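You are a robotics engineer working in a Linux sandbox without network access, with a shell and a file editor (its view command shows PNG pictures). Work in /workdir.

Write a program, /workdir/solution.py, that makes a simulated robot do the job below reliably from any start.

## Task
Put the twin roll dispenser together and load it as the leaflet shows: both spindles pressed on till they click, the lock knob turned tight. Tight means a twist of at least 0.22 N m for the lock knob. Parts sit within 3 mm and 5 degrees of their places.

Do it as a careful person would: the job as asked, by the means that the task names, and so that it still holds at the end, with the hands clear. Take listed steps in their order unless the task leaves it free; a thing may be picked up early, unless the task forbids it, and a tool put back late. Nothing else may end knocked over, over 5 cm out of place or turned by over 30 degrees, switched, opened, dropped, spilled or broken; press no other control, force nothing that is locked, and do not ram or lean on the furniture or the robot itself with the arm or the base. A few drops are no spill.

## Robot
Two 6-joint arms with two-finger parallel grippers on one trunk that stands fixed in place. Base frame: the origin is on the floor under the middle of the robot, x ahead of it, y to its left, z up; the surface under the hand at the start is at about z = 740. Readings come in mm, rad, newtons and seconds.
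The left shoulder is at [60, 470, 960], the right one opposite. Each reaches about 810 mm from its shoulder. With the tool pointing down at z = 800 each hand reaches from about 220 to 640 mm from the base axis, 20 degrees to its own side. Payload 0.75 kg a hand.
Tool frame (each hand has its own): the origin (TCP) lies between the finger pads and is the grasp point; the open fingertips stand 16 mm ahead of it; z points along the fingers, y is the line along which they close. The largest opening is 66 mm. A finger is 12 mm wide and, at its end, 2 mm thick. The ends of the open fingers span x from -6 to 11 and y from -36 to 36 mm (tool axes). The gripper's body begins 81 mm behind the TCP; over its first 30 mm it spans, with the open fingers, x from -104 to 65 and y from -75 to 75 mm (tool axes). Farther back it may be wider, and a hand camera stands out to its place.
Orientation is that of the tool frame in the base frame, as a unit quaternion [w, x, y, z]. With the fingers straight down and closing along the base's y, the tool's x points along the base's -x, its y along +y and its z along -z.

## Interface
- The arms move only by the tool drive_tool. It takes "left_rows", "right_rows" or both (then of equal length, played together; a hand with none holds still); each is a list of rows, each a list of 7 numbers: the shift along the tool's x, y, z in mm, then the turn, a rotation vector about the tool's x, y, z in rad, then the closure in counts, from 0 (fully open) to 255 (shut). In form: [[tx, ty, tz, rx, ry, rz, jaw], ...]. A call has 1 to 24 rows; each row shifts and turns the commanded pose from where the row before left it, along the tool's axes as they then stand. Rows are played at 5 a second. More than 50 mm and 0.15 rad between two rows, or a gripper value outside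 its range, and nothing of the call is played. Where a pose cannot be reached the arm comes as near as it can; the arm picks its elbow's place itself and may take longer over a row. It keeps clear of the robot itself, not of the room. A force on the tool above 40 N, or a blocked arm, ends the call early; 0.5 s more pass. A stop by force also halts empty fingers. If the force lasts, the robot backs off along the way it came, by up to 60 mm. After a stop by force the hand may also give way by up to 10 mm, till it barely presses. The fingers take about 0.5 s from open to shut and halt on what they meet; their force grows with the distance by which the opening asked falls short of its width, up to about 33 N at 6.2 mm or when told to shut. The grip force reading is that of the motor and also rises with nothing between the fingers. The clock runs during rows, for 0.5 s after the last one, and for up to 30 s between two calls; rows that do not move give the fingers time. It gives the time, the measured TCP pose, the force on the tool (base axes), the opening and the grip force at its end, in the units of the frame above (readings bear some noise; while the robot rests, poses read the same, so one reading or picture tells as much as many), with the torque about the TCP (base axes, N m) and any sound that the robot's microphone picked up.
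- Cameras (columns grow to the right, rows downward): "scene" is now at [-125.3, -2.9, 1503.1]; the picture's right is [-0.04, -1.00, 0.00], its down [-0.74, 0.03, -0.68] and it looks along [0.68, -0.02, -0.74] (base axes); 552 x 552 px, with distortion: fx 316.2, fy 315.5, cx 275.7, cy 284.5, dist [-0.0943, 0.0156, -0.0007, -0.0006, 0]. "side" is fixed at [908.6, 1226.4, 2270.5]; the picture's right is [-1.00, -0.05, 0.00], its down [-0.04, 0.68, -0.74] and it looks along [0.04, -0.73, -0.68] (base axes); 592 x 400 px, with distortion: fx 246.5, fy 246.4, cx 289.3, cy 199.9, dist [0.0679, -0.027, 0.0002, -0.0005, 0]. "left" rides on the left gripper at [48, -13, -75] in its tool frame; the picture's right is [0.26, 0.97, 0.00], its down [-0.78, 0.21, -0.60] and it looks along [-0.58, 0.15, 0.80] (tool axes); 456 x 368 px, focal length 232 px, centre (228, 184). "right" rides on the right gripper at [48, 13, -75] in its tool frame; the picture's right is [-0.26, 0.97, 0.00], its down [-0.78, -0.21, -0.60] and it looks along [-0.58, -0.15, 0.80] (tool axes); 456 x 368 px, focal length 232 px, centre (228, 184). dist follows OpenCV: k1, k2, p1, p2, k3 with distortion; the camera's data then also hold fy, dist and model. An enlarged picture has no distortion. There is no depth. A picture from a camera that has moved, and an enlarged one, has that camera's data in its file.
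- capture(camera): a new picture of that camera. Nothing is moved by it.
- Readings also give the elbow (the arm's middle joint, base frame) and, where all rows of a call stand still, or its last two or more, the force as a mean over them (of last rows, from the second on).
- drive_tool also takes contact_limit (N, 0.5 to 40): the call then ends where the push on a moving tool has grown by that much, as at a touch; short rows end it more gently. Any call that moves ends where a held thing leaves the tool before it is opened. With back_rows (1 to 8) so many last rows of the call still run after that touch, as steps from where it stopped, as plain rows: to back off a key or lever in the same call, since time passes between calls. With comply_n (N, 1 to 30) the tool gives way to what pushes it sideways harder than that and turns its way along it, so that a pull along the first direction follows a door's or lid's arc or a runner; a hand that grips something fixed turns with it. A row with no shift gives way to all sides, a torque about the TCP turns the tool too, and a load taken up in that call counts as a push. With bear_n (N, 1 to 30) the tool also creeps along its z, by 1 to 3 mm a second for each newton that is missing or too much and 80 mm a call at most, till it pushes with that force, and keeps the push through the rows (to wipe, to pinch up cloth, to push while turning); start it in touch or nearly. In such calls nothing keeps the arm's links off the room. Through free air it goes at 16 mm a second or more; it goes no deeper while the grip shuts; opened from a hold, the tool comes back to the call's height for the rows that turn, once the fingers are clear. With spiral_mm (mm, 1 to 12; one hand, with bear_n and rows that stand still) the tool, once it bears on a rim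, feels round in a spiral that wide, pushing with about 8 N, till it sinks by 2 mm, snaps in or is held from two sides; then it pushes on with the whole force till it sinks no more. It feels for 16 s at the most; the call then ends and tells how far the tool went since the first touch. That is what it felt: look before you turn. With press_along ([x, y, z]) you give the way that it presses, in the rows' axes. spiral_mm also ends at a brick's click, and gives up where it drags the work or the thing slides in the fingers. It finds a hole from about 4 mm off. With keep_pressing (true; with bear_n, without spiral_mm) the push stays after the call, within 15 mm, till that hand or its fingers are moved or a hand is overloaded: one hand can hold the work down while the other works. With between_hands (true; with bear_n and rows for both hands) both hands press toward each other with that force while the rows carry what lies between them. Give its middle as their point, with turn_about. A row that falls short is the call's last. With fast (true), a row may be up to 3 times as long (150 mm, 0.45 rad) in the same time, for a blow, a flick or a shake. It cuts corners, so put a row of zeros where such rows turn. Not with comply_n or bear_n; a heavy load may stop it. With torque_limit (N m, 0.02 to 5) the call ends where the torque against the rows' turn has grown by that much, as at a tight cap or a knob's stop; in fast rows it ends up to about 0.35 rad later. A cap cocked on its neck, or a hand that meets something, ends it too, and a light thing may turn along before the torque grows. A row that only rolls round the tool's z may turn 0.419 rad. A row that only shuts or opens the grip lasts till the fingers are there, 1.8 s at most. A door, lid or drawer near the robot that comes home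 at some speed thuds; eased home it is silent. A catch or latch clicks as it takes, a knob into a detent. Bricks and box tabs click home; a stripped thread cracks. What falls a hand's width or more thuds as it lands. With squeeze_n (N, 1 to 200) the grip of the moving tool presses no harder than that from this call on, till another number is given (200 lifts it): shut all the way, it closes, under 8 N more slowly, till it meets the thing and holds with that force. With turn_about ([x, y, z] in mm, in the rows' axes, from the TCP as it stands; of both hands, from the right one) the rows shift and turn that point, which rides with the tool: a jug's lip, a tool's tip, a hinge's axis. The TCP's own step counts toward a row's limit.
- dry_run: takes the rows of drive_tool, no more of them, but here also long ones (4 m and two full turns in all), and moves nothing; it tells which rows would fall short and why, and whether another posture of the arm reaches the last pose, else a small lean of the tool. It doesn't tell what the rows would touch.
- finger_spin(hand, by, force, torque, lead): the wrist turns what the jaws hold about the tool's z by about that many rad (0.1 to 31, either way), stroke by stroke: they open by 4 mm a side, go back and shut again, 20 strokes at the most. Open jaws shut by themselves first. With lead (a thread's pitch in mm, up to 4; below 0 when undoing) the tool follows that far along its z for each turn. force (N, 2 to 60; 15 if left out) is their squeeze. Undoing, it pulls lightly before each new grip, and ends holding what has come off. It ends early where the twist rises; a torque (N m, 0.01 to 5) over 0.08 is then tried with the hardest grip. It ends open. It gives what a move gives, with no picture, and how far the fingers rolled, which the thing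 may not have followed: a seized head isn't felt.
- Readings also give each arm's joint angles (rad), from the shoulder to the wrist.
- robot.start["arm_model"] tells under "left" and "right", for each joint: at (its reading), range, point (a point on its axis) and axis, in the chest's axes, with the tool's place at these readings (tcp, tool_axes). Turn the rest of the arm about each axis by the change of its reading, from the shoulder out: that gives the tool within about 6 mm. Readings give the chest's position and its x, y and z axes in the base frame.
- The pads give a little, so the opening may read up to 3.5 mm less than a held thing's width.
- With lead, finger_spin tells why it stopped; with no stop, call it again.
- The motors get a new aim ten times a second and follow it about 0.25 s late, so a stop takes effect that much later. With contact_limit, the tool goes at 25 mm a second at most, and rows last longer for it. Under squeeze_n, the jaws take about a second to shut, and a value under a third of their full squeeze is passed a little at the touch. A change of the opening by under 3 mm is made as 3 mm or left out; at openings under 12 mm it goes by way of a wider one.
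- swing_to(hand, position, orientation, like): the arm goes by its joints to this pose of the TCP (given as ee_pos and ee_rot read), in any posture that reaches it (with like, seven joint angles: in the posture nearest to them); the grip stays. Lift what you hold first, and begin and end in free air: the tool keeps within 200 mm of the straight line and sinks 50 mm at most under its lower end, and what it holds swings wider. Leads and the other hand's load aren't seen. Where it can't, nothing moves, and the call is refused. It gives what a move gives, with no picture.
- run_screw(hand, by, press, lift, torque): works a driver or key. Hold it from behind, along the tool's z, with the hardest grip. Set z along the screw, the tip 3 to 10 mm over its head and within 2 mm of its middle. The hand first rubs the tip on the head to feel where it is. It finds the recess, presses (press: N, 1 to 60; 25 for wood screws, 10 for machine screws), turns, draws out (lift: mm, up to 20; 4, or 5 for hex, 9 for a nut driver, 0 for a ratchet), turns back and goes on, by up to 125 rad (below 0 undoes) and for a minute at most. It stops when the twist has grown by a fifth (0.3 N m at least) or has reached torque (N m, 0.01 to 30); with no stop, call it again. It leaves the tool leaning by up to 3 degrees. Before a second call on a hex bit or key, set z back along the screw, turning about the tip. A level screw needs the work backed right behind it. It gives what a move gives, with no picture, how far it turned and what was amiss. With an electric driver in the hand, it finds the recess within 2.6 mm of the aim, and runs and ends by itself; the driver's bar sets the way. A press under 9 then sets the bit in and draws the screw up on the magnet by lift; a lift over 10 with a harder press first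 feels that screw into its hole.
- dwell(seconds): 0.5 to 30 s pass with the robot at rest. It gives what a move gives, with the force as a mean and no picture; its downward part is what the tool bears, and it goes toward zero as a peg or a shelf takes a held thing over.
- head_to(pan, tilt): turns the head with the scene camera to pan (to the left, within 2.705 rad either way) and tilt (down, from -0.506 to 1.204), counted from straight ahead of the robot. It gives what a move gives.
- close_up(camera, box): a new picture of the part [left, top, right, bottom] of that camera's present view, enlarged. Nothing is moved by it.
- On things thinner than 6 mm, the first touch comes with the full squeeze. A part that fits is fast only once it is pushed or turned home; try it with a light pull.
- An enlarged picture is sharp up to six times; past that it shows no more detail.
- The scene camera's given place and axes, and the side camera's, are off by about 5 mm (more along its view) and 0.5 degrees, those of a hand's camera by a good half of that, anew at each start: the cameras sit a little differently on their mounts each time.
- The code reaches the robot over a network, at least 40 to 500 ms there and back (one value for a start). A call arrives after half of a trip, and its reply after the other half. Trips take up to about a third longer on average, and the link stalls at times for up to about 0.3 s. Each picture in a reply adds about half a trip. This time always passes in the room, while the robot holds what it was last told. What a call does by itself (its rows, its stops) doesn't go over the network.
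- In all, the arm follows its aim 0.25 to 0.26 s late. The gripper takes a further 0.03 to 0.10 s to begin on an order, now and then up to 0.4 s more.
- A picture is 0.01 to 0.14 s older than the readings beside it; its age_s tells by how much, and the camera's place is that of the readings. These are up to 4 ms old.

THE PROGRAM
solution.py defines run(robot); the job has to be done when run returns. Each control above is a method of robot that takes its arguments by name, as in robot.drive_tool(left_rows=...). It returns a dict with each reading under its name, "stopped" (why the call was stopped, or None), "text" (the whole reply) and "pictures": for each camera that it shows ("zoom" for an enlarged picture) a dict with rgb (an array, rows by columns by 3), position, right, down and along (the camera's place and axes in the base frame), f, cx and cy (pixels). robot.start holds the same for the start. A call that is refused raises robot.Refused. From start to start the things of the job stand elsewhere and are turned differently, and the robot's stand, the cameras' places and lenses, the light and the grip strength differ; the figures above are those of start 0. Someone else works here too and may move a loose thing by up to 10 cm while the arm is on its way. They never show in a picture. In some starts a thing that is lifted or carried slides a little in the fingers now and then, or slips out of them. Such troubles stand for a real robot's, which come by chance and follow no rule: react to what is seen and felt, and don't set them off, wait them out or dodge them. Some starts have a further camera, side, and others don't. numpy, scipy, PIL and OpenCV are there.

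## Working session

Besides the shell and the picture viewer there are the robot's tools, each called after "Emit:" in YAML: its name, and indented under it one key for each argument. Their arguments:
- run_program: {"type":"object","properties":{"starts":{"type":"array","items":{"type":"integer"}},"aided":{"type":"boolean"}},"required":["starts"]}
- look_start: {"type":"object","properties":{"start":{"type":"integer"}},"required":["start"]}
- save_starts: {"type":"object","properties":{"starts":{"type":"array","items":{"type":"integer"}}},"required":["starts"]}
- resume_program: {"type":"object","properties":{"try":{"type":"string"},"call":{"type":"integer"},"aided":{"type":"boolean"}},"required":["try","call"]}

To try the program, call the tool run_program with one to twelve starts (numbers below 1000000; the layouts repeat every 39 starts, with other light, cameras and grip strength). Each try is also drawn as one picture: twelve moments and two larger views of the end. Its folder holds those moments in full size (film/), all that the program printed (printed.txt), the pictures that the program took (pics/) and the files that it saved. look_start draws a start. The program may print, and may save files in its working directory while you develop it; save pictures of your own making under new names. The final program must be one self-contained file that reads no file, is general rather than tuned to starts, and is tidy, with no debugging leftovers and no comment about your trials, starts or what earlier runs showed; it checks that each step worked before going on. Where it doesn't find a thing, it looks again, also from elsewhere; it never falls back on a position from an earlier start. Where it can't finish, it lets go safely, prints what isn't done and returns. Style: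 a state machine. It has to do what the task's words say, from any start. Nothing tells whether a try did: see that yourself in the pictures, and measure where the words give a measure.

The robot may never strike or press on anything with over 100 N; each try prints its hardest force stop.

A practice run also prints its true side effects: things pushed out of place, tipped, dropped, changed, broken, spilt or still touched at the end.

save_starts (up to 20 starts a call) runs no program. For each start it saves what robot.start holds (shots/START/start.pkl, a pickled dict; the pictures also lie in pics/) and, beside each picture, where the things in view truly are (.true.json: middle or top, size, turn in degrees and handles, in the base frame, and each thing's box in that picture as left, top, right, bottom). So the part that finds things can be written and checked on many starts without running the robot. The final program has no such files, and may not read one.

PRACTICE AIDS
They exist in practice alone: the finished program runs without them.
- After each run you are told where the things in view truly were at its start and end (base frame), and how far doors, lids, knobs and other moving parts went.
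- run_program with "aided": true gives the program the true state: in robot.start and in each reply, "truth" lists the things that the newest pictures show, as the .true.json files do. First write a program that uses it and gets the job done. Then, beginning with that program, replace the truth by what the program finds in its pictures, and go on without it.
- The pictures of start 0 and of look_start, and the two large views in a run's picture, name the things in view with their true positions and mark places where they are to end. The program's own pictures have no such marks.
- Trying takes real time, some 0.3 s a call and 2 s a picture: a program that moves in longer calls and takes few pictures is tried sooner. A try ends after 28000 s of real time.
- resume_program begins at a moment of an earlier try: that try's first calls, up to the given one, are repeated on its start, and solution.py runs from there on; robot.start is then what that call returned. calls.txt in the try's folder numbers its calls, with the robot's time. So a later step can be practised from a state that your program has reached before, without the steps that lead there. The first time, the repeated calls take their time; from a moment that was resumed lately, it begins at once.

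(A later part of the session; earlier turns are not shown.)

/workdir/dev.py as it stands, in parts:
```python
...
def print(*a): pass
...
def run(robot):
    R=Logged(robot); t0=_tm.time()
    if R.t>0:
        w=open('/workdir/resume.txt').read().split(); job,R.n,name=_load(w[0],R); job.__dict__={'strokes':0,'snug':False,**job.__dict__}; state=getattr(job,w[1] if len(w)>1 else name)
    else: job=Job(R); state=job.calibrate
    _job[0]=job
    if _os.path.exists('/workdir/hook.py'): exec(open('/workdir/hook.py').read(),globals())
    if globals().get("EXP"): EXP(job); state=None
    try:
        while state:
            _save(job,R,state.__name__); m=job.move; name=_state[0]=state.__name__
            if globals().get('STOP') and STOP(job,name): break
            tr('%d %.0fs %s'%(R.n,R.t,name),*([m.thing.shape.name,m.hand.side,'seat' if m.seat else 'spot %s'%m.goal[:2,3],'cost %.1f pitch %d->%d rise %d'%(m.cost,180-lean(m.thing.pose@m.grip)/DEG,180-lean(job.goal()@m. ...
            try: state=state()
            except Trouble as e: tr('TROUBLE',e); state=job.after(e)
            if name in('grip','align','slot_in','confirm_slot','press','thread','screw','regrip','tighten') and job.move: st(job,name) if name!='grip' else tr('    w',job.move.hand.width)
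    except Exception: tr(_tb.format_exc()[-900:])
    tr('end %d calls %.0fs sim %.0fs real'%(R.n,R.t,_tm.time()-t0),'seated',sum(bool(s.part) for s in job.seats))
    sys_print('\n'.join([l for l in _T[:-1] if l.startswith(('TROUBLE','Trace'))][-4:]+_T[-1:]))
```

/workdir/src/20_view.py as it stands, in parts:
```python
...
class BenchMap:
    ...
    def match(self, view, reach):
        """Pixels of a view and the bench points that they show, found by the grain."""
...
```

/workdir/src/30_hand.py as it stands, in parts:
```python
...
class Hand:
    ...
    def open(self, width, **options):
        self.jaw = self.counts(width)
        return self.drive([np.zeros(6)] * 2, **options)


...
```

Emit:
run_program:
  starts: [0,1,2,3,4,5,6,7,9,10,11,13]
  aided: true

```text
start 0: the program ran to its end; ended at 1148 s after 663 calls; force stops 0; side effects: none; picture: runs/054_start0/film.png
truly, at the start (base frame, mm): back plate middle [480.0, 0.0, 811.0], turned -90.0 degrees; dispenser cover middle [426.0, -402.0, 805.0], turned -165.0 degrees; shutter middle [309.0, -197.0, 793.0], turned -116.0 degrees; brake ring middle [276.0, 407.0, 745.0], turned 144.0 degrees; pink toilet roll middle [315.0, 21.0, 789.0], turned -73.0 degrees; brake ring middle [300.0, 306.0, 745.0], turned 53.0 degrees; pink toilet roll middle [431.0, 402.0, 789.0], turned 118.0 degrees; lock knob middle [284.0, -88.0, 751.0], turned 50.0 degrees; roll spindle middle [612.0, 71.0, 758.0], turned 84.0 degrees; roll spindle middle [382.0, 224.0, 758.0], turned 175.0 degrees; slotted block middle [309.0, -197.0, 754.0], turned -116.0 degrees
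truly, at the end (base frame, mm): back plate middle [330.0, 6.0, 811.0], turned -90.0 degrees; dispenser cover middle [331.0, 6.0, 809.0], turned -90.0 degrees; shutter middle [269.0, -40.0, 789.0], turned -90.0 degrees; brake ring middle [330.0, -57.0, 749.0], turned -83.0 degrees; pink toilet roll middle [330.0, -60.0, 803.0], turned 168.0 degrees; brake ring middle [330.0, 69.0, 749.0], turned -82.0 degrees; pink toilet roll middle [332.0, 70.0, 803.0], turned -129.0 degrees; lock knob middle [330.0, 6.0, 886.0], turned -44.0 degrees; roll spindle middle [330.0, -57.0, 796.0], turned 157.0 degrees; roll spindle middle [330.0, 69.0, 796.0], turned 60.0 degrees
TROUBLE the left hand was stopped: stopped in row 8 (left hand): the held thing left the tool; the commanded pose is now the measured one
TROUBLE the roll does not show in the hand
TROUBLE the left hand was stopped: stopped in row 24 (left hand): the held thing left the tool; the commanded pose is now the measured one
end 663 calls 1145s sim 885s real seated 9

start 1: the program ran to its end; ended at 657 s after 289 calls; force stops 0; side effects: none; picture: runs/054_start1/film.png
truly, at the start (base frame, mm): back plate middle [520.0, 25.0, 811.0], turned 82.0 degrees; dispenser cover middle [501.0, -299.0, 805.0], turned -84.0 degrees; shutter middle [345.0, -176.0, 793.0], turned -96.0 degrees; brake ring middle [302.0, 332.0, 745.0], turned -131.0 degrees; pink toilet roll middle [336.0, 61.0, 789.0], turned -127.0 degrees; brake ring middle [501.0, 523.0, 745.0], turned -30.0 degrees; pink toilet roll middle [508.0, 354.0, 789.0], turned -130.0 degrees; lock knob middle [350.0, -79.0, 751.0], turned 71.0 degrees; roll spindle middle [463.0, 215.0, 758.0], turned 23.0 degrees; roll spindle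 middle [325.0, 217.0, 758.0], turned -90.0 degrees; slotted block middle [345.0, -176.0, 754.0], turned -96.0 degrees
truly, at the end (base frame, mm): back plate middle [403.0, 485.0, 811.0], turned 49.0 degrees; dispenser cover middle [597.0, -299.0, 805.0], turned -86.0 degrees; shutter middle [345.0, -176.0, 793.0], turned -96.0 degrees; brake ring middle [302.0, 332.0, 745.0], turned -131.0 degrees; pink toilet roll middle [626.0, 574.0, 789.0], turned -128.0 degrees; brake ring middle [445.0, 532.0, 749.0], turned 19.0 degrees; pink toilet roll middle [508.0, 354.0, 789.0], turned -130.0 degrees; lock knob middle [476.0, 650.0, 751.0], turned -89.0 degrees; roll spindle middle [444.0, 533.0, 796.0], turned 47.0 degrees; roll spindle middle [362.0, 438.0, 796.0], turned 147.0 degrees
TROUBLE there is no way for the left hand
TROUBLE there is no way for the left hand
TROUBLE there is no way for the left hand
TROUBLE there is no way for the left hand
end 289 calls 657s sim 597s real seated 3

start 2: the program ran to its end; ended at 1211 s after 671 calls; force stops 0; side effects: none; picture: runs/054_start2/film.png
truly, at the start (base frame, mm): back plate middle [574.0, -114.0, 811.0], turned -108.0 degrees; dispenser cover middle [618.0, -429.0, 805.0], turned -51.0 degrees; shutter middle [352.0, -260.0, 793.0], turned -109.0 degrees; brake ring middle [453.0, 163.0, 745.0], turned 73.0 degrees; pink toilet roll middle [572.0, 127.0, 789.0], turned -157.0 degrees; brake ring middle [466.0, 371.0, 745.0], turned -163.0 degrees; pink toilet roll middle [598.0, 417.0, 789.0], turned 132.0 degrees; lock knob middle [359.0, -359.0, 751.0], turned 51.0 degrees; roll spindle middle [412.0, 49.0, 758.0], turned 57.0 degrees; roll spindle middle [343.0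, -73.0, 758.0], turned 109.0 degrees; slotted block middle [352.0, -260.0, 754.0], turned -109.0 degrees
truly, at the end (base frame, mm): back plate middle [387.0, -10.0, 811.0], turned -90.0 degrees; dispenser cover middle [387.0, -10.0, 809.0], turned -90.0 degrees; shutter middle [325.0, -55.0, 789.0], turned 89.0 degrees; brake ring middle [387.0, -74.0, 749.0], turned 118.0 degrees; pink toilet roll middle [387.0, 51.0, 803.0], turned 86.0 degrees; brake ring middle [388.0, 52.0, 749.0], turned 121.0 degrees; pink toilet roll middle [386.0, -75.0, 803.0], turned 88.0 degrees; lock knob middle [387.0, -10.0, 886.0], turned -167.0 degrees; roll spindle middle [387.0, 53.0, 796.0], turned 95.0 degrees; roll spindle middle [386.0, -73.0, 796.0], turned -140.0 degrees
TROUBLE the right hand was stopped: stopped in row 6 (right hand): the held thing left the tool; the commanded pose is now the measured one
TROUBLE the right hand was stopped: stopped in row 11 (right hand): the held thing left the tool; the commanded pose is now the measured one
end 671 calls 1208s sim 927s real seated 9

start 3: the program ran to its end; ended at 749 s after 346 calls; force stops 0; side effects: none; picture: runs/054_start3/film.png
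truly, at the start (base frame, mm): back plate middle [585.0, -69.0, 811.0], turned 72.0 degrees; dispenser cover middle [609.0, -390.0, 805.0], turned -132.0 degrees; shutter middle [343.0, -99.0, 793.0], turned -116.0 degrees; brake ring middle [483.0, 466.0, 745.0], turned -105.0 degrees; pink toilet roll middle [526.0, 181.0, 789.0], turned -116.0 degrees; brake ring middle [327.0, 312.0, 745.0], turned 115.0 degrees; pink toilet roll middle [539.0, 343.0, 789.0], turned -82.0 degrees; lock knob middle [381.0, -313.0, 751.0], turned -162.0 degrees; roll spindle middle [327.0, 106.0, 758.0], turned -127.0 degrees; roll spindle middle [437.0, 32.0, 758.0], turned 92.0 degrees; slotted block middle [343.0, -99.0, 754.0], turned -116.0 degrees
truly, at the end (base frame, mm): back plate middle [585.0, -69.0, 811.0], turned 72.0 degrees; dispenser cover middle [609.0, -390.0, 805.0], turned -132.0 degrees; shutter middle [343.0, -99.0, 793.0], turned -116.0 degrees; brake ring middle [483.0, 466.0, 745.0], turned -105.0 degrees; pink toilet roll middle [407.0, 626.0, 789.0], turned -53.0 degrees; brake ring middle [327.0, 312.0, 745.0], turned 115.0 degrees; pink toilet roll middle [539.0, 343.0, 789.0], turned -82.0 degrees; lock knob middle [381.0, -313.0, 751.0], turned -162.0 degrees; roll spindle middle [327.0, 106.0, 758.0], turned -127.0 degrees; roll spindle middle [392.0, 416.0, 758.0], turned -120.0 degrees
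TROUBLE the back plate is no longer where it was
TROUBLE the back plate is no longer where it was
TROUBLE the back plate is no longer where it was
TROUBLE the back plate is no longer where it was
end 346 calls 749s sim 537s real seated 0

start 4: the program ran to its end; ended at 713 s after 415 calls; force stops 0; side effects: none; picture: runs/054_start4/film.png
truly, at the start (base frame, mm): back plate middle [549.0, -70.0, 811.0], turned 96.0 degrees; dispenser cover middle [432.0, -428.0, 805.0], turned 176.0 degrees; shutter middle [329.0, -268.0, 793.0], turned -63.0 degrees; brake ring middle [328.0, 204.0, 745.0], turned 128.0 degrees; pink toilet roll middle [478.0, 160.0, 789.0], turned 13.0 degrees; brake ring middle [376.0, 440.0, 745.0], turned -142.0 degrees; pink toilet roll middle [635.0, 364.0, 789.0], turned 24.0 degrees; lock knob middle [618.0, -283.0, 751.0], turned 163.0 degrees; roll spindle middle [325.0, 15.0, 758.0], turned 61.0 degrees; roll spindle middle [328.0, -113.0, 758.0], turned -80.0 degrees; slotted block middle [329.0, -268.0, 754.0], turned -63.0 degrees
truly, at the end (base frame, mm): back plate middle [353.0, 6.0, 811.0], turned -95.0 degrees; dispenser cover middle [432.0, -428.0, 805.0], turned 176.0 degrees; shutter middle [329.0, -268.0, 793.0], turned -63.0 degrees; brake ring middle [359.0, 68.0, 749.0], turned 122.0 degrees; pink toilet roll middle [358.0, 69.0, 803.0], turned 38.0 degrees; brake ring middle [347.0, -56.0, 749.0], turned 122.0 degrees; pink toilet roll middle [345.0, -55.0, 803.0], turned 2.0 degrees; lock knob middle [618.0, -283.0, 751.0], turned 163.0 degrees; roll spindle middle [359.0, 69.0, 796.0], turned 16.0 degrees; roll spindle middle [348.0, -56.0, 796.0], turned -45.0 degrees
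TROUBLE there is no way for the left hand
TROUBLE there is no way for the left hand
TROUBLE there is no way for the left hand
TROUBLE there is no way for the left hand
end 415 calls 713s sim 569s real seated 5

start 5: the program ran to its end; ended at 1313 s after 678 calls; force stops 0; side effects: none; picture: runs/054_start5/film.png
truly, at the start (base frame, mm): back plate middle [490.0, -29.0, 811.0], turned -87.0 degrees; dispenser cover middle [603.0, -399.0, 805.0], turned 1.0 degrees; shutter middle [338.0, -304.0, 793.0], turned -108.0 degrees; brake ring middle [349.0, 275.0, 745.0], turned 87.0 degrees; pink toilet roll middle [461.0, 196.0, 789.0], turned -79.0 degrees; brake ring middle [334.0, 168.0, 745.0], turned -18.0 degrees; pink toilet roll middle [518.0, 364.0, 789.0], turned -98.0 degrees; lock knob middle [322.0, -423.0, 751.0], turned -43.0 degrees; roll spindle middle [355.0, 67.0, 758.0], turned 125.0 degrees; roll spindle middle [334.0, -93.0, 758.0], turned 110.0 degrees; slotted block middle [338.0, -304.0, 754.0], turned -108.0 degrees
truly, at the end (base frame, mm): back plate middle [340.0, 9.0, 811.0], turned -84.0 degrees; dispenser cover middle [341.0, 9.0, 809.0], turned -84.0 degrees; shutter middle [286.0, -44.0, 789.0], turned -84.0 degrees; pink toilet roll middle [332.0, 70.0, 803.0], turned -132.0 degrees; pink toilet roll middle [349.0, -53.0, 803.0], turned -43.0 degrees; lock knob middle [340.0, 9.0, 886.0], turned 18.0 degrees
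TROUBLE the shutter does not stand in its slot
end 678 calls 1310s sim 993s real seated 9

start 6: the program ran to its end; ended at 1285 s after 735 calls; force stops 0; side effects: none; picture: runs/054_start6/film.png
truly, at the start (base frame, mm): back plate middle [437.0, -133.0, 811.0], turned -87.0 degrees; dispenser cover middle [623.0, -477.0, 805.0], turned 153.0 degrees; shutter middle [379.0, -375.0, 793.0], turned -107.0 degrees; brake ring middle [418.0, 306.0, 745.0], turned -64.0 degrees; pink toilet roll middle [618.0, 144.0, 789.0], turned -81.0 degrees; brake ring middle [338.0, 72.0, 745.0], turned 87.0 degrees; pink toilet roll middle [555.0, 295.0, 789.0], turned 18.0 degrees; lock knob middle [311.0, -280.0, 751.0], turned 39.0 degrees; roll spindle middle [600.0, -173.0, 758.0], turned 63.0 degrees; roll spindle middle [592.0, 4.0, 758.0], turned 74.0 degrees; slotted block middle [379.0, -375.0, 754.0], turned -107.0 degrees
truly, at the end (base frame, mm): back plate middle [407.0, -46.0, 811.0], turned -87.0 degrees; dispenser cover middle [407.0, -45.0, 809.0], turned -86.0 degrees; shutter middle [348.0, -95.0, 789.0], turned 94.0 degrees; brake ring middle [403.0, 17.0, 749.0], turned -90.0 degrees; pink toilet roll middle [404.0, 15.0, 803.0], turned -3.0 degrees; brake ring middle [410.0, -108.0, 749.0], turned -133.0 degrees; pink toilet roll middle [411.0, -111.0, 803.0], turned -107.0 degrees; lock knob middle [407.0, -46.0, 886.0], turned -13.0 degrees; roll spindle middle [410.0, -108.0, 796.0], turned -135.0 degrees; roll spindle middle [403.0, 17.0, 796.0], turned 70.0 degrees; slotted block middle [378.0, -375.0, 754.0], turned -107.0 degrees
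TROUBLE the left hand was stopped: stopped in row 8 (left hand): the held thing left the tool; the commanded pose is now the measured one
end 735 calls 1282s sim 987s real seated 9

start 7: the program ran to its end; ended at 1459 s after 748 calls; force stops 0; side effects: none; picture: runs/054_start7/film.png
truly, at the start (base frame, mm): back plate middle [467.0, -77.0, 811.0], turned -83.0 degrees; dispenser cover middle [564.0, -379.0, 805.0], turned -13.0 degrees; shutter middle [299.0, -291.0, 793.0], turned -127.0 degrees; brake ring middle [302.0, 58.0, 745.0], turned -43.0 degrees; pink toilet roll middle [536.0, 151.0, 789.0], turned -17.0 degrees; brake ring middle [328.0, 311.0, 745.0], turned 60.0 degrees; pink toilet roll middle [739.0, 298.0, 789.0], turned -83.0 degrees; lock knob middle [387.0, -410.0, 751.0], turned 112.0 degrees; roll spindle middle [365.0, 176.0, 758.0], turned -28.0 degrees; roll spindle middle [495.0, 320.0, 758.0], turned -56.0 degrees; slotted block middle [299.0, -291.0, 754.0], turned -127.0 degrees
truly, at the end (base frame, mm): back plate middle [350.0, 13.0, 811.0], turned -94.0 degrees; dispenser cover middle [350.0, 12.0, 809.0], turned -94.0 degrees; shutter middle [285.0, -28.0, 789.0], turned -94.0 degrees; brake ring middle [354.0, 75.0, 749.0], turned 117.0 degrees; pink toilet roll middle [354.0, 76.0, 803.0], turned -25.0 degrees; brake ring middle [345.0, -50.0, 749.0], turned -3.0 degrees; pink toilet roll middle [347.0, -51.0, 803.0], turned -73.0 degrees; lock knob middle [350.0, 13.0, 886.0], turned 169.0 degrees; roll spindle middle [355.0, 76.0, 796.0], turned 48.0 degrees; roll spindle middle [345.0, -50.0, 796.0], turned 168.0 degrees
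TROUBLE the roll does not show in the hand
TROUBLE the left hand was stopped: stopped in row 24 (left hand): the held thing left the tool; the commanded pose is now the measured one
end 748 calls 1455s sim 1061s real seated 9

start 9: the program ran to its end; ended at 121 s after 73 calls; force stops 5, the hardest at 40 N; side effects: dp back is still touched; picture: runs/054_start9/film.png
truly, at the start (base frame, mm): back plate middle [583.0, -27.0, 811.0], turned 105.0 degrees; dispenser cover middle [556.0, -342.0, 805.0], turned -93.0 degrees; shutter middle [417.0, -237.0, 793.0], turned -99.0 degrees; brake ring middle [359.0, 72.0, 745.0], turned -32.0 degrees; pink toilet roll middle [494.0, 230.0, 789.0], turned 84.0 degrees; brake ring middle [575.0, 467.0, 745.0], turned 85.0 degrees; pink toilet roll middle [679.0, 294.0, 789.0], turned 160.0 degrees; lock knob middle [330.0, -229.0, 751.0], turned -162.0 degrees; roll spindle middle [414.0, -96.0, 758.0], turned -61.0 degrees; roll spindle middle [374.0, 319.0, 758.0], turned -71.0 degrees; slotted block middle [417.0, -237.0, 754.0], turned -99.0 degrees
truly, at the end (base frame, mm): back plate middle [561.0, 62.0, 893.0], turned 98.0 degrees; dispenser cover middle [556.0, -342.0, 805.0], turned -93.0 degrees; shutter middle [417.0, -237.0, 793.0], turned -99.0 degrees; brake ring middle [359.0, 72.0, 745.0], turned -32.0 degrees; pink toilet roll middle [489.0, 235.0, 789.0], turned 87.0 degrees; brake ring middle [575.0, 467.0, 745.0], turned 85.0 degrees; pink toilet roll middle [679.0, 294.0, 789.0], turned 160.0 degrees; lock knob middle [330.0, -229.0, 751.0], turned -162.0 degrees; roll spindle middle [414.0, -96.0, 758.0], turned -61.0 degrees; roll spindle middle [374.0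, 319.0, 758.0], turned -71.0 degrees; dispenser leaflet middle [813.0, -48.0, 873.0], turned -90.0 degrees; slotted block middle [417.0, -237.0, 754.0], turned -99.0 degrees
TROUBLE there is no way for the left hand
TROUBLE there is no way for the left hand
TROUBLE there is no way for the left hand
TROUBLE there is no way for the left hand
end 73 calls 121s sim 130s real seated 0

start 10: the program ran to its end; ended at 846 s after 490 calls; force stops 0; side effects: dp roll1 is still touched; picture: runs/054_start10/film.png
truly, at the start (base frame, mm): back plate middle [503.0, 52.0, 811.0], turned -98.0 degrees; dispenser cover middle [574.0, -307.0, 805.0], turned -21.0 degrees; shutter middle [371.0, -195.0, 793.0], turned -105.0 degrees; brake ring middle [325.0, 133.0, 745.0], turned 69.0 degrees; pink toilet roll middle [560.0, 269.0, 789.0], turned 96.0 degrees; brake ring middle [413.0, 428.0, 745.0], turned -80.0 degrees; pink toilet roll middle [534.0, 471.0, 789.0], turned 98.0 degrees; lock knob middle [281.0, -198.0, 751.0], turned 142.0 degrees; roll spindle middle [333.0, -51.0, 758.0], turned 96.0 degrees; roll spindle middle [414.0, 314.0, 758.0], turned -48.0 degrees; slotted block middle [371.0, -195.0, 754.0], turned -105.0 degrees
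truly, at the end (base frame, mm): back plate middle [345.0, 14.0, 811.0], turned -88.0 degrees; dispenser cover middle [574.0, -307.0, 805.0], turned -21.0 degrees; shutter middle [286.0, -31.0, 795.0], turned 92.0 degrees; pink toilet roll middle [347.0, -52.0, 803.0], turned 145.0 degrees; brake ring middle [347.0, -49.0, 749.0], turned 86.0 degrees; pink toilet roll middle [342.0, 77.0, 803.0], turned 13.0 degrees; lock knob middle [574.0, -461.0, 751.0], turned -91.0 degrees; roll spindle middle [348.0, -49.0, 796.0], turned -60.0 degrees; roll spindle middle [343.0, 77.0, 796.0], turned 33.0 degrees; slotted block middle [369.0, -195.0, 754.0], turned -106.0 degrees
TROUBLE there is no way for the right hand
TROUBLE there is no way for the right hand
TROUBLE there is no way for the right hand
TROUBLE there is no way for the right hand
end 490 calls 846s sim 636s real seated 6

start 11: the program ran to its end; ended at 233 s after 126 calls; force stops 1, the hardest at 40 N; side effects: none; picture: runs/054_start11/film.png
truly, at the start (base frame, mm): back plate middle [556.0, -72.0, 811.0], turned 175.0 degrees; dispenser cover middle [445.0, -435.0, 805.0], turned -86.0 degrees; shutter middle [429.0, -238.0, 793.0], turned -77.0 degrees; brake ring middle [348.0, 350.0, 745.0], turned -145.0 degrees; pink toilet roll middle [422.0, 184.0, 789.0], turned -169.0 degrees; brake ring middle [428.0, 490.0, 745.0], turned 75.0 degrees; pink toilet roll middle [569.0, 444.0, 789.0], turned -15.0 degrees; lock knob middle [329.0, -160.0, 751.0], turned -167.0 degrees; roll spindle middle [353.0, 44.0, 758.0], turned 111.0 degrees; roll spindle middle [551.0, 165.0, 758.0], turned 132.0 degrees; slotted block middle [429.0, -238.0, 754.0], turned -77.0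 degrees
truly, at the end (base frame, mm): back plate middle [473.0, 42.0, 811.0], turned -103.0 degrees; dispenser cover middle [445.0, -435.0, 805.0], turned -86.0 degrees; shutter middle [429.0, -238.0, 793.0], turned -77.0 degrees; brake ring middle [348.0, 350.0, 745.0], turned -145.0 degrees; pink toilet roll middle [625.0, 573.0, 789.0], turned 41.0 degrees; brake ring middle [428.0, 490.0, 745.0], turned 75.0 degrees; pink toilet roll middle [569.0, 444.0, 789.0], turned -15.0 degrees; lock knob middle [329.0, -160.0, 751.0], turned -167.0 degrees; roll spindle middle [181.0, 24.0, 75.0], turned 39.0 degrees; roll spindle middle [478.0, 575.0, 758.0], turned 31.0 degrees; slotted block middle [429.0, -238.0, 754.0], turned -77.0 degrees; dispenser leaflet middle [844.0, -29.0, 873.0], turned -95.0 degrees
TROUBLE there is no way for the right hand
TROUBLE there is no way for the right hand
TROUBLE there is no way for the right hand
TROUBLE there is no way for the right hand
end 126 calls 233s sim 196s real seated 0

start 13: the program ran to its end; ended at 99 s after 68 calls; force stops 2, the hardest at 40 N; side effects: dp back is still touched; picture: runs/054_start13/film.png
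truly, at the start (base frame, mm): back plate middle [506.0, -104.0, 811.0], turned 3.0 degrees; dispenser cover middle [546.0, -376.0, 805.0], turned -108.0 degrees; shutter middle [302.0, -147.0, 793.0], turned -92.0 degrees; brake ring middle [299.0, 256.0, 745.0], turned 21.0 degrees; pink toilet roll middle [565.0, 99.0, 789.0], turned 88.0 degrees; brake ring middle [403.0, 142.0, 745.0], turned -128.0 degrees; pink toilet roll middle [664.0, 280.0, 789.0], turned -85.0 degrees; lock knob middle [297.0, -305.0, 751.0], turned -131.0 degrees; roll spindle middle [493.0, 358.0, 758.0], turned -93.0 degrees; roll spindle middle [297.0, 101.0, 758.0], turned 67.0 degrees; slotted block middle [302.0, -147.0, 754.0], turned -92.0 degrees
truly, at the end (base frame, mm): back plate middle [504.0, -46.0, 876.0], turned 6.0 degrees; dispenser cover middle [546.0, -376.0, 805.0], turned -108.0 degrees; shutter middle [302.0, -147.0, 793.0], turned -92.0 degrees; brake ring middle [299.0, 256.0, 745.0], turned 21.0 degrees; pink toilet roll middle [560.0, 131.0, 789.0], turned 90.0 degrees; brake ring middle [403.0, 142.0, 745.0], turned -128.0 degrees; pink toilet roll middle [664.0, 280.0, 789.0], turned -85.0 degrees; lock knob middle [297.0, -305.0, 751.0], turned -131.0 degrees; roll spindle middle [493.0, 358.0, 758.0], turned -93.0 degrees; roll spindle middle [297.0, 101.0, 758.0], turned 67.0 degrees; dispenser leaflet middle [787.0, -82.0, 873.0], turned -95.0 degrees; slotted block middle [302.0, -147.0, 754.0], turned -92.0 degrees
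TROUBLE there is no way for the left hand
TROUBLE there is no way for the left hand
TROUBLE there is no way for the left hand
TROUBLE there is no way for the left hand
end 68 calls 99s sim 123s real seated 0
```

```bash
cd /workdir && cat > trb.py <<'EOF'
import sys,glob,re
# trb.py RUN [starts]: context of first troubles
for f in sorted(glob.glob('/workdir/runs/%03d_start*/trace.txt'%int(sys.argv[1]))):
    k=f.split('start')[-1].split('/')[0]
    if len(sys.argv)>2 and k not in sys.argv[2:]: continue
    L=[re.sub(r'\s+',' ',l).replace('; the commanded pose is now the measured one','')[:150] for l in open(f)]; seen={}; ap=''; st=''
    for i,l in enumerate(L):
        if re.match(r'\d+ \d+s approach',l): ap=l
        if re.match(r'\d+ \d+s ',l): st=' '.join(l.split()[:3])
        if l.startswith(('TROUBLE','Trace')):
            key=re.sub(r'\d+','',l); seen[key]=seen.get(key,0)+1
            if seen[key]<=2: print(k,'|',ap[:90].replace('approach ',''),'|',st,'|',l[8:].replace('the ',''))
    print(k,L[-1])
EOF
python3 trb.py 54
```

```text
0 | 176 299s spindle left spot [344.97 611. ] cost 7.2 pitch 28->28 rise 0  | 186 324s transport | left hand was stopped: stopped in row 8 (left hand): held thing left tool 
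0 | 361 636s roll left seat cost 0.6 pitch 0->0 rise 16  | 371 661s align | roll does not show in hand 
0 | 361 636s roll left seat cost 0.6 pitch 0->0 rise 16  | 373 661s survey | left hand was stopped: stopped in row 24 (left hand): held thing left tool 
0 end 663 calls 1145s sim 885s real seated 9 
1 | 267 594s back plate left spot [345. 60.] cost 4.7 pitch 30->30 rise 0  | 278 628s align | back plate does not show in hand 
1 | 267 594s back plate left spot [345. 60.] cost 4.7 pitch 30->30 rise 0  | 280 628s survey | there is no way for left hand 
1 | 267 594s back plate left spot [345. 60.] cost 4.7 pitch 30->30 rise 0  | 280 628s survey | there is no way for left hand 
1 end 289 calls 657s sim 597s real seated 3 
10 | 458 786s shutter right seat cost 0.9 pitch 19->20 rise 0  | 482 831s slot_in | right arm does not reach 
10 | 458 786s shutter right seat cost 0.9 pitch 19->20 rise 0  | 484 835s survey | there is no way for right hand 
10 | 458 786s shutter right seat cost 0.9 pitch 19->20 rise 0  | 484 835s survey | there is no way for right hand 
10 end 490 calls 846s sim 636s real seated 6 
11 | 115 199s back plate right spot [495. 90.] cost 41.5 pitch 45->45 rise 0  | 123 221s transport | right hand was stopped: stopped in row 24 (right hand): force on tool passed its limit at 40 N (readings are from after st
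11 | 115 199s back plate right spot [495. 90.] cost 41.5 pitch 45->45 rise 0  | 124 227s survey | there is no way for right hand 
11 | 115 199s back plate right spot [495. 90.] cost 41.5 pitch 45->45 rise 0  | 124 227s survey | there is no way for right hand 
11 end 126 calls 233s sim 196s real seated 0 
13 | 58 66s back plate left spot [525. 510.] cost 15.8 pitch 45->45 rise 0  | 66 90s transport | left hand was stopped: stopped in row 11 (left hand): force on tool passed its limit at 40 N (readings are from after stop
13 | 58 66s back plate left spot [525. 510.] cost 15.8 pitch 45->45 rise 0  | 67 93s survey | there is no way for left hand 
13 | 58 66s back plate left spot [525. 510.] cost 15.8 pitch 45->45 rise 0  | 67 93s survey | there is no way for left hand 
13 end 68 calls 99s sim 123s real seated 0 
2 | 453 808s cover right seat cost 0.4 pitch 20->20 rise 0  | 461 829s transport | right hand was stopped: stopped in row 6 (right hand): held thing left tool 
2 | 471 846s cover right seat cost 0.4 pitch 20->20 rise 0  | 479 867s transport | right hand was stopped: stopped in row 11 (right hand): held thing left tool 
2 end 671 calls 1208s sim 927s real seated 9 
3 | 110 198s back plate right spot [480. 105.] cost 15.9 pitch 45->45 rise 0  | 110 198s approach | back plate is no longer where it was 
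3 | 122 225s back plate right spot [480. 105.] cost 15.9 pitch 45->45 rise 0  | 122 225s approach | back plate is no longer where it was 
3 end 346 calls 749s sim 537s real seated 0 
4 | 371 622s roll left seat cost 0.7 pitch 0->0 rise 16  | 382 651s align | left arm does not reach 
4 | 371 622s roll left seat cost 0.7 pitch 0->0 rise 16  | 384 651s survey | there is no way for left hand 
4 | 371 622s roll left seat cost 0.7 pitch 0->0 rise 16  | 384 651s survey | there is no way for left hand 
4 end 415 calls 713s sim 569s real seated 5 
5 | 423 823s shutter right seat cost 1.0 pitch 9->10 rise 0  | 449 880s confirm_slot | shutter does not stand in its slot 
5 end 678 calls 1310s sim 993s real seated 9 
6 | 325 564s roll left seat cost 0.6 pitch 0->0 rise 16  | 337 590s transport | left hand was stopped: stopped in row 8 (left hand): held thing left tool 
6 end 735 calls 1282s sim 987s real seated 9 
7 | 347 675s roll left seat cost 0.6 pitch 0->0 rise 16  | 357 705s align | roll does not show in hand 
7 | 347 675s roll left seat cost 0.6 pitch 0->0 rise 16  | 359 705s survey | left hand was stopped: stopped in row 24 (left hand): held thing left tool 
7 end 748 calls 1455s sim 1061s real seated 9 
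9 | 58 77s back plate left spot [450. 465.] cost 18.0 pitch 45->45 rise 0  | 68 106s transport | left hand was stopped: stopped in row 9 (left hand): force on tool passed its limit at 40 N (readings are from after stop)
9 | 58 77s back plate left spot [450. 465.] cost 18.0 pitch 45->45 rise 0  | 69 108s survey | left hand was stopped: stopped in row 8 (left hand): force on tool passed its limit at 40 N (readings are from after stop)
9 | 58 77s back plate left spot [450. 465.] cost 18.0 pitch 45->45 rise 0  | 70 111s survey | left hand was stopped: stopped in row 10 (left hand): force on tool passed its limit at 40 N (readings are from after stop
9 | 58 77s back plate left spot [450. 465.] cost 18.0 pitch 45->45 rise 0  | 72 116s survey | there is no way for left hand 
9 | 58 77s back plate left spot [450. 465.] cost 18.0 pitch 45->45 rise 0  | 72 116s survey | there is no way for left hand 
9 end 73 calls 121s sim 130s real seated 0 
```

```bash
cd /workdir && ls && wc -l src/* && cat src/10_base.py src/30_hand.py
```

```text
an1.py
an10.py
an11.py
an12.py
an13.py
an14.py
an15.py
an16.py
an17.py
an18.py
an2.py
an3.py
an4.py
an5.py
an6.py
an7.py
an8.py
an9.py
brief.py
build.py
dev.py
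e.py
e2.py
ed.py
evalhand.py
exp_base.py
hook.py
lay.py
pics
plotplan.py
resume.txt
rs
runs
sh.py
shots
simplan.py
snap.py
solution.py
sp.sh
src
start0
t1.py
tmp
tools.py
trace.txt
trb.py
viz.py
  160 src/10_base.py
  145 src/20_view.py
   66 src/25_calib.py
  227 src/30_hand.py
  179 src/40_shapes.py
  249 src/45_vision.py
  197 src/50_bench.py
  426 src/60_plan.py
  514 src/70_job.py
 2163 total
"""Put the twin roll dispenser together and load it as its leaflet shows.

The program is a state machine (see Job). It calibrates the cameras and the
arms on the grain of the bench, finds the parts, carries the back plate to a
spot within good reach and then fits the spindles, brake rings, rolls, shutter,
cover and lock knob. Every step is checked before the next one begins.

Lengths are in mm and angles in rad. A pose is a 4 x 4 matrix in the base frame.
"""
import contextlib
import functools
import itertools
from dataclasses import dataclass, field

import cv2
import numpy as np
from scipy.ndimage import gaussian_filter1d
from scipy.optimize import least_squares
from scipy.spatial import ConvexHull
from scipy.spatial.transform import Rotation

TABLE = 740.0
DEG = np.pi / 180
X, Y, Z = 0, 1, 2


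# ----------------------------------------------------------------- geometry

def turn(axis, angle):
    """Pose(s) turned about a coordinate axis."""
    angle = np.asarray(angle, float)
    pose = np.zeros(angle.shape + (4, 4))
    i, j = (axis + 1) % 3, (axis + 2) % 3
    pose[..., axis, axis] = pose[..., 3, 3] = 1
    pose[..., i, i] = pose[..., j, j] = np.cos(angle)
    pose[..., j, i] = np.sin(angle)
    pose[..., i, j] = -np.sin(angle)
    return pose


def shift(x=0.0, y=0.0, z=0.0):
    """Pose(s) shifted without a turn."""
    offset = np.stack(np.broadcast_arrays(x, y, z), -1)
    pose = np.broadcast_to(np.eye(4), offset.shape[:-1] + (4, 4)).copy()
    pose[..., :3, 3] = offset
    return pose


def make_pose(rotation, position):
    pose = np.eye(4)
    pose[:3, :3], pose[:3, 3] = rotation, position
    return pose


def nudge(step):
    """Pose from a shift and a rotation vector."""
    return make_pose(cv2.Rodrigues(np.asarray(step[3:], float))[0], step[:3])


def as_step(pose):
    """Shift and rotation vector of a pose."""
    return np.r_[pose[:3, 3], Rotation.from_matrix(pose[:3, :3]).as_rotvec()]


def inverse(pose):
    return np.linalg.inv(pose)


def carry(pose, points):
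    """Points (n, 3) taken along by pose(s)."""
    return points @ np.swapaxes(pose[..., :3, :3], -1, -2) + pose[..., None, :3, 3]


def length(vectors):
    return np.linalg.norm(vectors, axis=-1)


def unit(vectors):
    return vectors / np.maximum(length(vectors), 1e-9)[..., None]


def heading(pose):
    return np.arctan2(pose[..., 1, 0], pose[..., 0, 0])


def lean(pose):
    """Angle between a pose's z axis and the vertical."""
    return np.arccos(np.clip(pose[..., 2, 2], -1, 1))


def lies(pose):
    return 45 * DEG < lean(pose) < 135 * DEG


def wrap(angle):
    return (angle + np.pi) % (2 * np.pi) - np.pi


def pointing(yaw, pitch=0.0, roll=0.0):
    """Tool attitude: fingers down, leaning by pitch toward yaw, rolled about themselves."""
    return turn(Z, yaw) @ turn(Y, np.pi - np.asarray(pitch)) @ turn(Z, roll)


# --------------------------------------------------------------- kinematics

SIDES = {"left": -1.0, "right": 1.0}
UPPER_ARM = (59.55, 300.0)
FOREARM = 300.0
HAND = 199.7
JOINT_LOW = np.array([-1.5, -1.2, 0.42, -2.2, 0.26, -2.85])
JOINT_HIGH = np.array([1.5, 1.2, 2.75, 2.2, 2.10, 2.85])


def shoulder(side):
    return np.array([60.0, -470.0 * SIDES[side], 960.0])


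def link_poses(side, q):
    """Poses of the six links, each at its joint, and of the tool."""
    q, sign = np.asarray(q, float), SIDES[side]
    waist = shift(*shoulder(side)) @ turn(Z, sign * q[..., 0])
    upper = waist @ turn(Y, q[..., 1])
    elbow = upper @ shift(UPPER_ARM[0], 0, UPPER_ARM[1]) @ turn(Y, q[..., 2])
    fore = elbow @ shift(z=FOREARM) @ turn(Z, sign * q[..., 3])
    wrist = fore @ turn(Y, q[..., 4])
    hand = wrist @ turn(Z, sign * q[..., 5])
    return waist, upper, elbow, fore, wrist, hand, hand @ shift(z=HAND)


def tool_pose(side, q):
    return link_poses(side, q)[-1]


def joints_for(side, pose):
    """Elbow-up joint angles for tool pose(s); nan where the arm is too short."""
    sign = SIDES[side]
    wrist = pose[..., :3, 3] - HAND * pose[..., :3, 2] - shoulder(side)
    azimuth = np.arctan2(wrist[..., 1], wrist[..., 0])
    radius = length(wrist[..., :2])
    upper, crook = np.hypot(*UPPER_ARM), np.arctan2(*UPPER_ARM)
    cosine = (length(wrist) ** 2 - upper ** 2 - FOREARM ** 2) / (2 * upper * FOREARM)
    bend = np.arccos(np.where(abs(cosine) <= 1, cosine, np.nan))
    q1 = (np.arctan2(radius, wrist[..., 2]) - crook
          - np.arctan2(FOREARM * np.sin(bend), upper + FOREARM * np.cos(bend)))
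    rest = turn(Y, -(q1 + bend + crook)) @ turn(Z, -azimuth) @ pose
    return np.stack([sign * azimuth, q1, bend + crook,
                     sign * np.arctan2(rest[..., 1, 2], rest[..., 0, 2]),
                     np.arccos(np.clip(rest[..., 2, 2], -1, 1)),
                     sign * np.arctan2(rest[..., 2, 1], -rest[..., 2, 0])], -1)


def within_limits(q, slack=0.0):
    return ((q >= JOINT_LOW - slack) & (q <= JOINT_HIGH + slack)).all(-1)


def strain(q):
    """How awkward postures are: 0 well inside the joints' limits, inf beyond them."""
    room = np.minimum(q - JOINT_LOW, JOINT_HIGH - q)
    cost = np.square(np.maximum(1 - room / 0.35, 0)).sum(-1) + 0.15 * q[..., 3] ** 2
    return np.where(within_limits(q), cost, np.inf)


# -------------------------------------------------------------------- hands

class Trouble(Exception):
    """A move did not go as planned; the job takes stock before it goes on."""


def joint_loads(side, q, load):
    """Torques (N m) that the arm's weight and a load (kg) put on the joints."""
    links = link_poses(side, q)
    masses = ((1, 0.8, (42, 0, 210)), (2, 0.6, (0, 0, 150)), (4, 0.9, (0, 0, 90)), (5, load, (0, 0, HAND)))
    torques = np.zeros(np.shape(q))
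    for joint, axis in ((1, Y), (2, Y), (3, Z), (4, Y)):
        link = links[joint]
        direction = link[..., :3, axis] * (SIDES[side] if axis == Z else 1)
        for carrier, mass, centre in masses:
            if carrier >= joint:
                arm = carry(links[carrier], np.array([centre]))[..., 0, :] - link[..., :3, 3]
                torques[..., joint] -= 0.00981 * mass * np.cross(direction, arm)[..., 2]
    return torques


def between(start, end, steps):
    """Poses along the straight way from one pose to another, without the first."""
    spin = as_step(inverse(start) @ end)[3:]
    return np.array([make_pose(start[:3, :3] @ cv2.Rodrigues(spin * t)[0],
                               start[:3, 3] + t * (end[:3, 3] - start[:3, 3]))
                     for t in np.arange(1, steps + 1) / steps])


class Hand:
    """One arm with its gripper, steered to true poses in spite of its soft joints.

    A joint rests short of its command by a sag that grows with its torque and by
    a band of friction on the side that it came from. The commands lead by both,
    and what is left over is learnt from move to move.
    """

    SAG = np.array([0, 2.8, 2.6, 3.0, 3.0, 0]) / 1000
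    BAND = np.array([1.0, 3.0, 2.0, 1.2, 1.5, 1.5]) / 1000
    BAND_PER_TORQUE = np.array([0, 1.25, 1.2, 0, 0, 0]) / 1000
    OPENING = 66.0
    ROLL_RANGE = 2.7

    def __init__(self, rig, side):
        self.rig, self.side = rig, side
        self.read(rig.robot.start)
        self.command = self.read_pose
        self.ways, self.extra_sag, self.extra_band = np.zeros((3, 6))
        self.jaw, self.load = 0, 0.0

    def read(self, reply):
        w, x, y, z = reply[self.side + "_ee_rot"]
        self.read_pose = make_pose(Rotation.from_quat([x, y, z, w]).as_matrix(), reply[self.side + "_ee_pos"])
        self.q = joints_for(self.side, self.read_pose)
        if np.isnan(self.q).any():
            self.q = np.delete(reply[self.side + "_joint angles"], 2)
        self.width = reply[self.side + "_grip_width"]
        self.force = reply.get(self.side + "_mean force", reply[self.side + "_ft_force"])[2]
        self.twist = reply[self.side + "_wrist_torque"][2]

    @property
    def pose(self):
        return self.rig.calibration.tool(self.side, self.q)

    @property
    def rolled(self):
        """How far the wrist is turned about the tool's z axis."""
        return SIDES[self.side] * self.q[5]

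    def bodies(self, camera):
        """What of this arm may hide things from a camera."""
        bodies = [(self.pose @ pose, solid) for pose, solid in gripper_bodies(self.width)]
        if camera == self.side:
            return bodies[:2]
        return bodies + [(link, ARM_LINK) for link in link_poses(self.side, self.q)[1:3]]

    def joints(self, poses):
        q = self.rig.calibration.joints(self.side, poses)
        if np.isnan(q).any():
            raise Trouble(f"the {self.side} arm does not reach")
        return q

    def commands(self, path, push=0.0):
        """Commanded poses that take the joints along a path, with some downward push (N) to spare."""
        ways = []
        for step in np.diff(np.vstack([self.q, path]), axis=0):
            self.ways = np.where(abs(step) > 1e-3, np.sign(step), self.ways)
            ways.append(self.ways)
        torques = joint_loads(self.side, path, self.load - push / 9.81)
        band = self.BAND + self.BAND_PER_TORQUE * abs(torques) + self.extra_band
        return tool_pose(self.side, path - self.SAG * torques + self.extra_sag + np.array(ways) * band)

    def learn(self, target):
        miss = np.clip(target - self.q, -0.012, 0.012)
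        self.extra_sag = np.clip(self.extra_sag + 0.6 * miss, -0.03, 0.03)
        self.extra_band = np.clip(self.extra_band + 0.08 * miss * self.ways, -self.BAND, 2 * self.BAND)

    def drive(self, rows, **options):
        """Play rows of six numbers at the present jaw; gives the last reply."""
        rows = [[*map(float, row), self.jaw] for row in rows]
        for first in range(0, len(rows), 24):
            reply = self.rig.act("drive_tool", **{self.side + "_rows": rows[first:first + 24]}, **options)
            if reply["stopped"]:
                self.command = self.read_pose
                break
        return reply

    def follow(self, poses, push=None):
        """Take the tool through true poses: with a push where it may touch, else through free air."""
        path = self.joints(poses)
        rows = []
        for command in self.commands(path, push or 0.0):
            step = as_step(inverse(self.command) @ command)
            parts = int(max(length(step[:3]) / 48, length(step[3:]) / 0.145)) + 1
            for pose in between(self.command, command, parts):
                rows.append(as_step(inverse(self.command) @ pose))
                self.command = pose
        reply = self.drive(rows + [np.zeros(6)] * 2)
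        if push is None:
            if reply["stopped"]:
                raise Trouble(f"the {self.side} hand was stopped: {reply['stopped']}")
            if length(self.pose[:3, 3] - poses[-1, :3, 3]) > 30:
                self.command = self.read_pose
                raise Trouble(f"the {self.side} hand did not get to its aim")
            self.learn(path[-1])
        return reply

    def go(self, pose, pace=20.0, push=None):
        """Move straight to a true pose, by pace mm a row at most."""
        step = as_step(inverse(self.pose) @ pose)
        steps = int(max(length(step[:3]) / pace, length(step[3:]) / 0.1)) + 2
        return self.follow(between(self.pose, pose, steps), push)

    def settle(self, pose, tolerance=0.6, point=(0, 0, 0)):
        """Go to a pose and correct until a point of the tool is within the tolerance."""
        point = np.array([point], float)
        for _ in range(5):
            miss = (carry(pose, point) - carry(self.pose, point))[0]
            if length(as_step(inverse(self.pose) @ pose)[3:]) > 0.008:
                self.go(pose)
            elif length(miss * [1, 1, 0.4]) > tolerance:
                self.go(shift(*miss) @ self.pose)
            else:
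                break

    def bear_down(self, force):
        """Push down on what is held until the force shows."""
        rest = shift(z=-2) @ self.pose
        for push in range(force, force + 30, 6):
            if self.force < force:
                self.go(rest, push=push)

    def roll(self, angle, pace, **options):
        """Turn the wrist alone, by pace rad a row at most."""
        rows = int(abs(angle) / pace) + 1
        self.command = self.command @ turn(Z, angle)
        return self.drive([[0, 0, 0, 0, 0, angle / rows]] * rows + [np.zeros(6)] * 2, **options)

    def swing(self, q):
        """Go by the joints to a posture."""
        self.command = self.commands(np.array([q]))[0]
        x, y, z, w = Rotation.from_matrix(self.command[:3, :3]).as_quat()
        reply = self.rig.act("swing_to", hand=self.side, position=self.command[:3, 3].tolist(),
                             orientation=[w, x, y, z], like=np.insert(q, 2, 0).tolist())
        if reply["stopped"]:
            self.command = self.read_pose
            raise Trouble(f"the {self.side} arm was stopped: {reply['stopped']}")

    def counts(self, width):
        return int(round(255 * (1 - width / self.OPENING)))

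    def open(self, width, **options):
        self.jaw = self.counts(width)
        return self.drive([np.zeros(6)] * 2, **options)


class Rig:
    """The robot with its calibration: both hands and the cameras."""

    def __init__(self, robot):
        self.robot, self.calibration = robot, Calibration()
        self.hands = {side: Hand(self, side) for side in SIDES}
        self.lenses = {camera: dict(robot.start["pictures"][camera]) for camera in ("scene", *SIDES)}
        self.mounts = {side: inverse(hand.read_pose) @ picture_pose(self.lenses[side])
                       for side, hand in self.hands.items()}

    def act(self, control, **arguments):
        try:
            reply = getattr(self.robot, control)(**arguments)
        except self.robot.Refused as refusal:
            raise Trouble(f"{control} was refused: {refusal}") from None
        for hand in self.hands.values():
            hand.read(reply)
        return reply

    def camera_pose(self, camera, picture=None):
        """True pose of a camera, now or when it took a picture."""
        if camera == "scene":
            return self.calibration.camera_pose(camera, picture_pose(picture or self.lenses[camera]))
        hand = self.hands[camera]
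        given = picture_pose(picture) if picture else hand.read_pose @ self.mounts[camera]
        return self.calibration.camera_pose(camera, given, hand.q)

    def picture(self, camera, points=None):
        """A hand camera's whole picture, or any camera's enlarged one around some points."""
        if points is None:
            return self.robot.capture(camera=camera)["pictures"][camera]
        lens = self.lenses[camera]
        size = np.array(lens["rgb"].shape[1::-1])
        local = carry(inverse(self.camera_pose(camera)), np.asarray(points, float))
        local[:, 2] = np.maximum(local[:, 2], 0.58 * length(local[:, :2]))
        matrix = np.array([[lens["f"], 0, lens["cx"]], [0, lens.get("fy", lens["f"]), lens["cy"]], [0, 0, 1]])
        pixels = cv2.projectPoints(local, np.zeros(3), np.zeros(3), matrix,
                                   np.array(lens.get("dist", np.zeros(5))))[0][:, 0]
        low, high = np.clip(pixels.min(0), 0, size), np.clip(pixels.max(0), 0, size)
        if (high - low).min() < 1:
            return None
        extent = size * np.clip(((high - low) / size).max(), 0.17, 1)
        corner = np.clip((low + high - extent) / 2, 0, size - extent)
        box = np.round(np.r_[corner, corner + extent]).astype(int).tolist()
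        return self.robot.close_up(camera=camera, box=box)["pictures"]["zoom"]

    def view(self, camera, points=None):
        picture = self.picture(camera, points)
        return picture and View(camera, picture, self.camera_pose(camera, picture))
```

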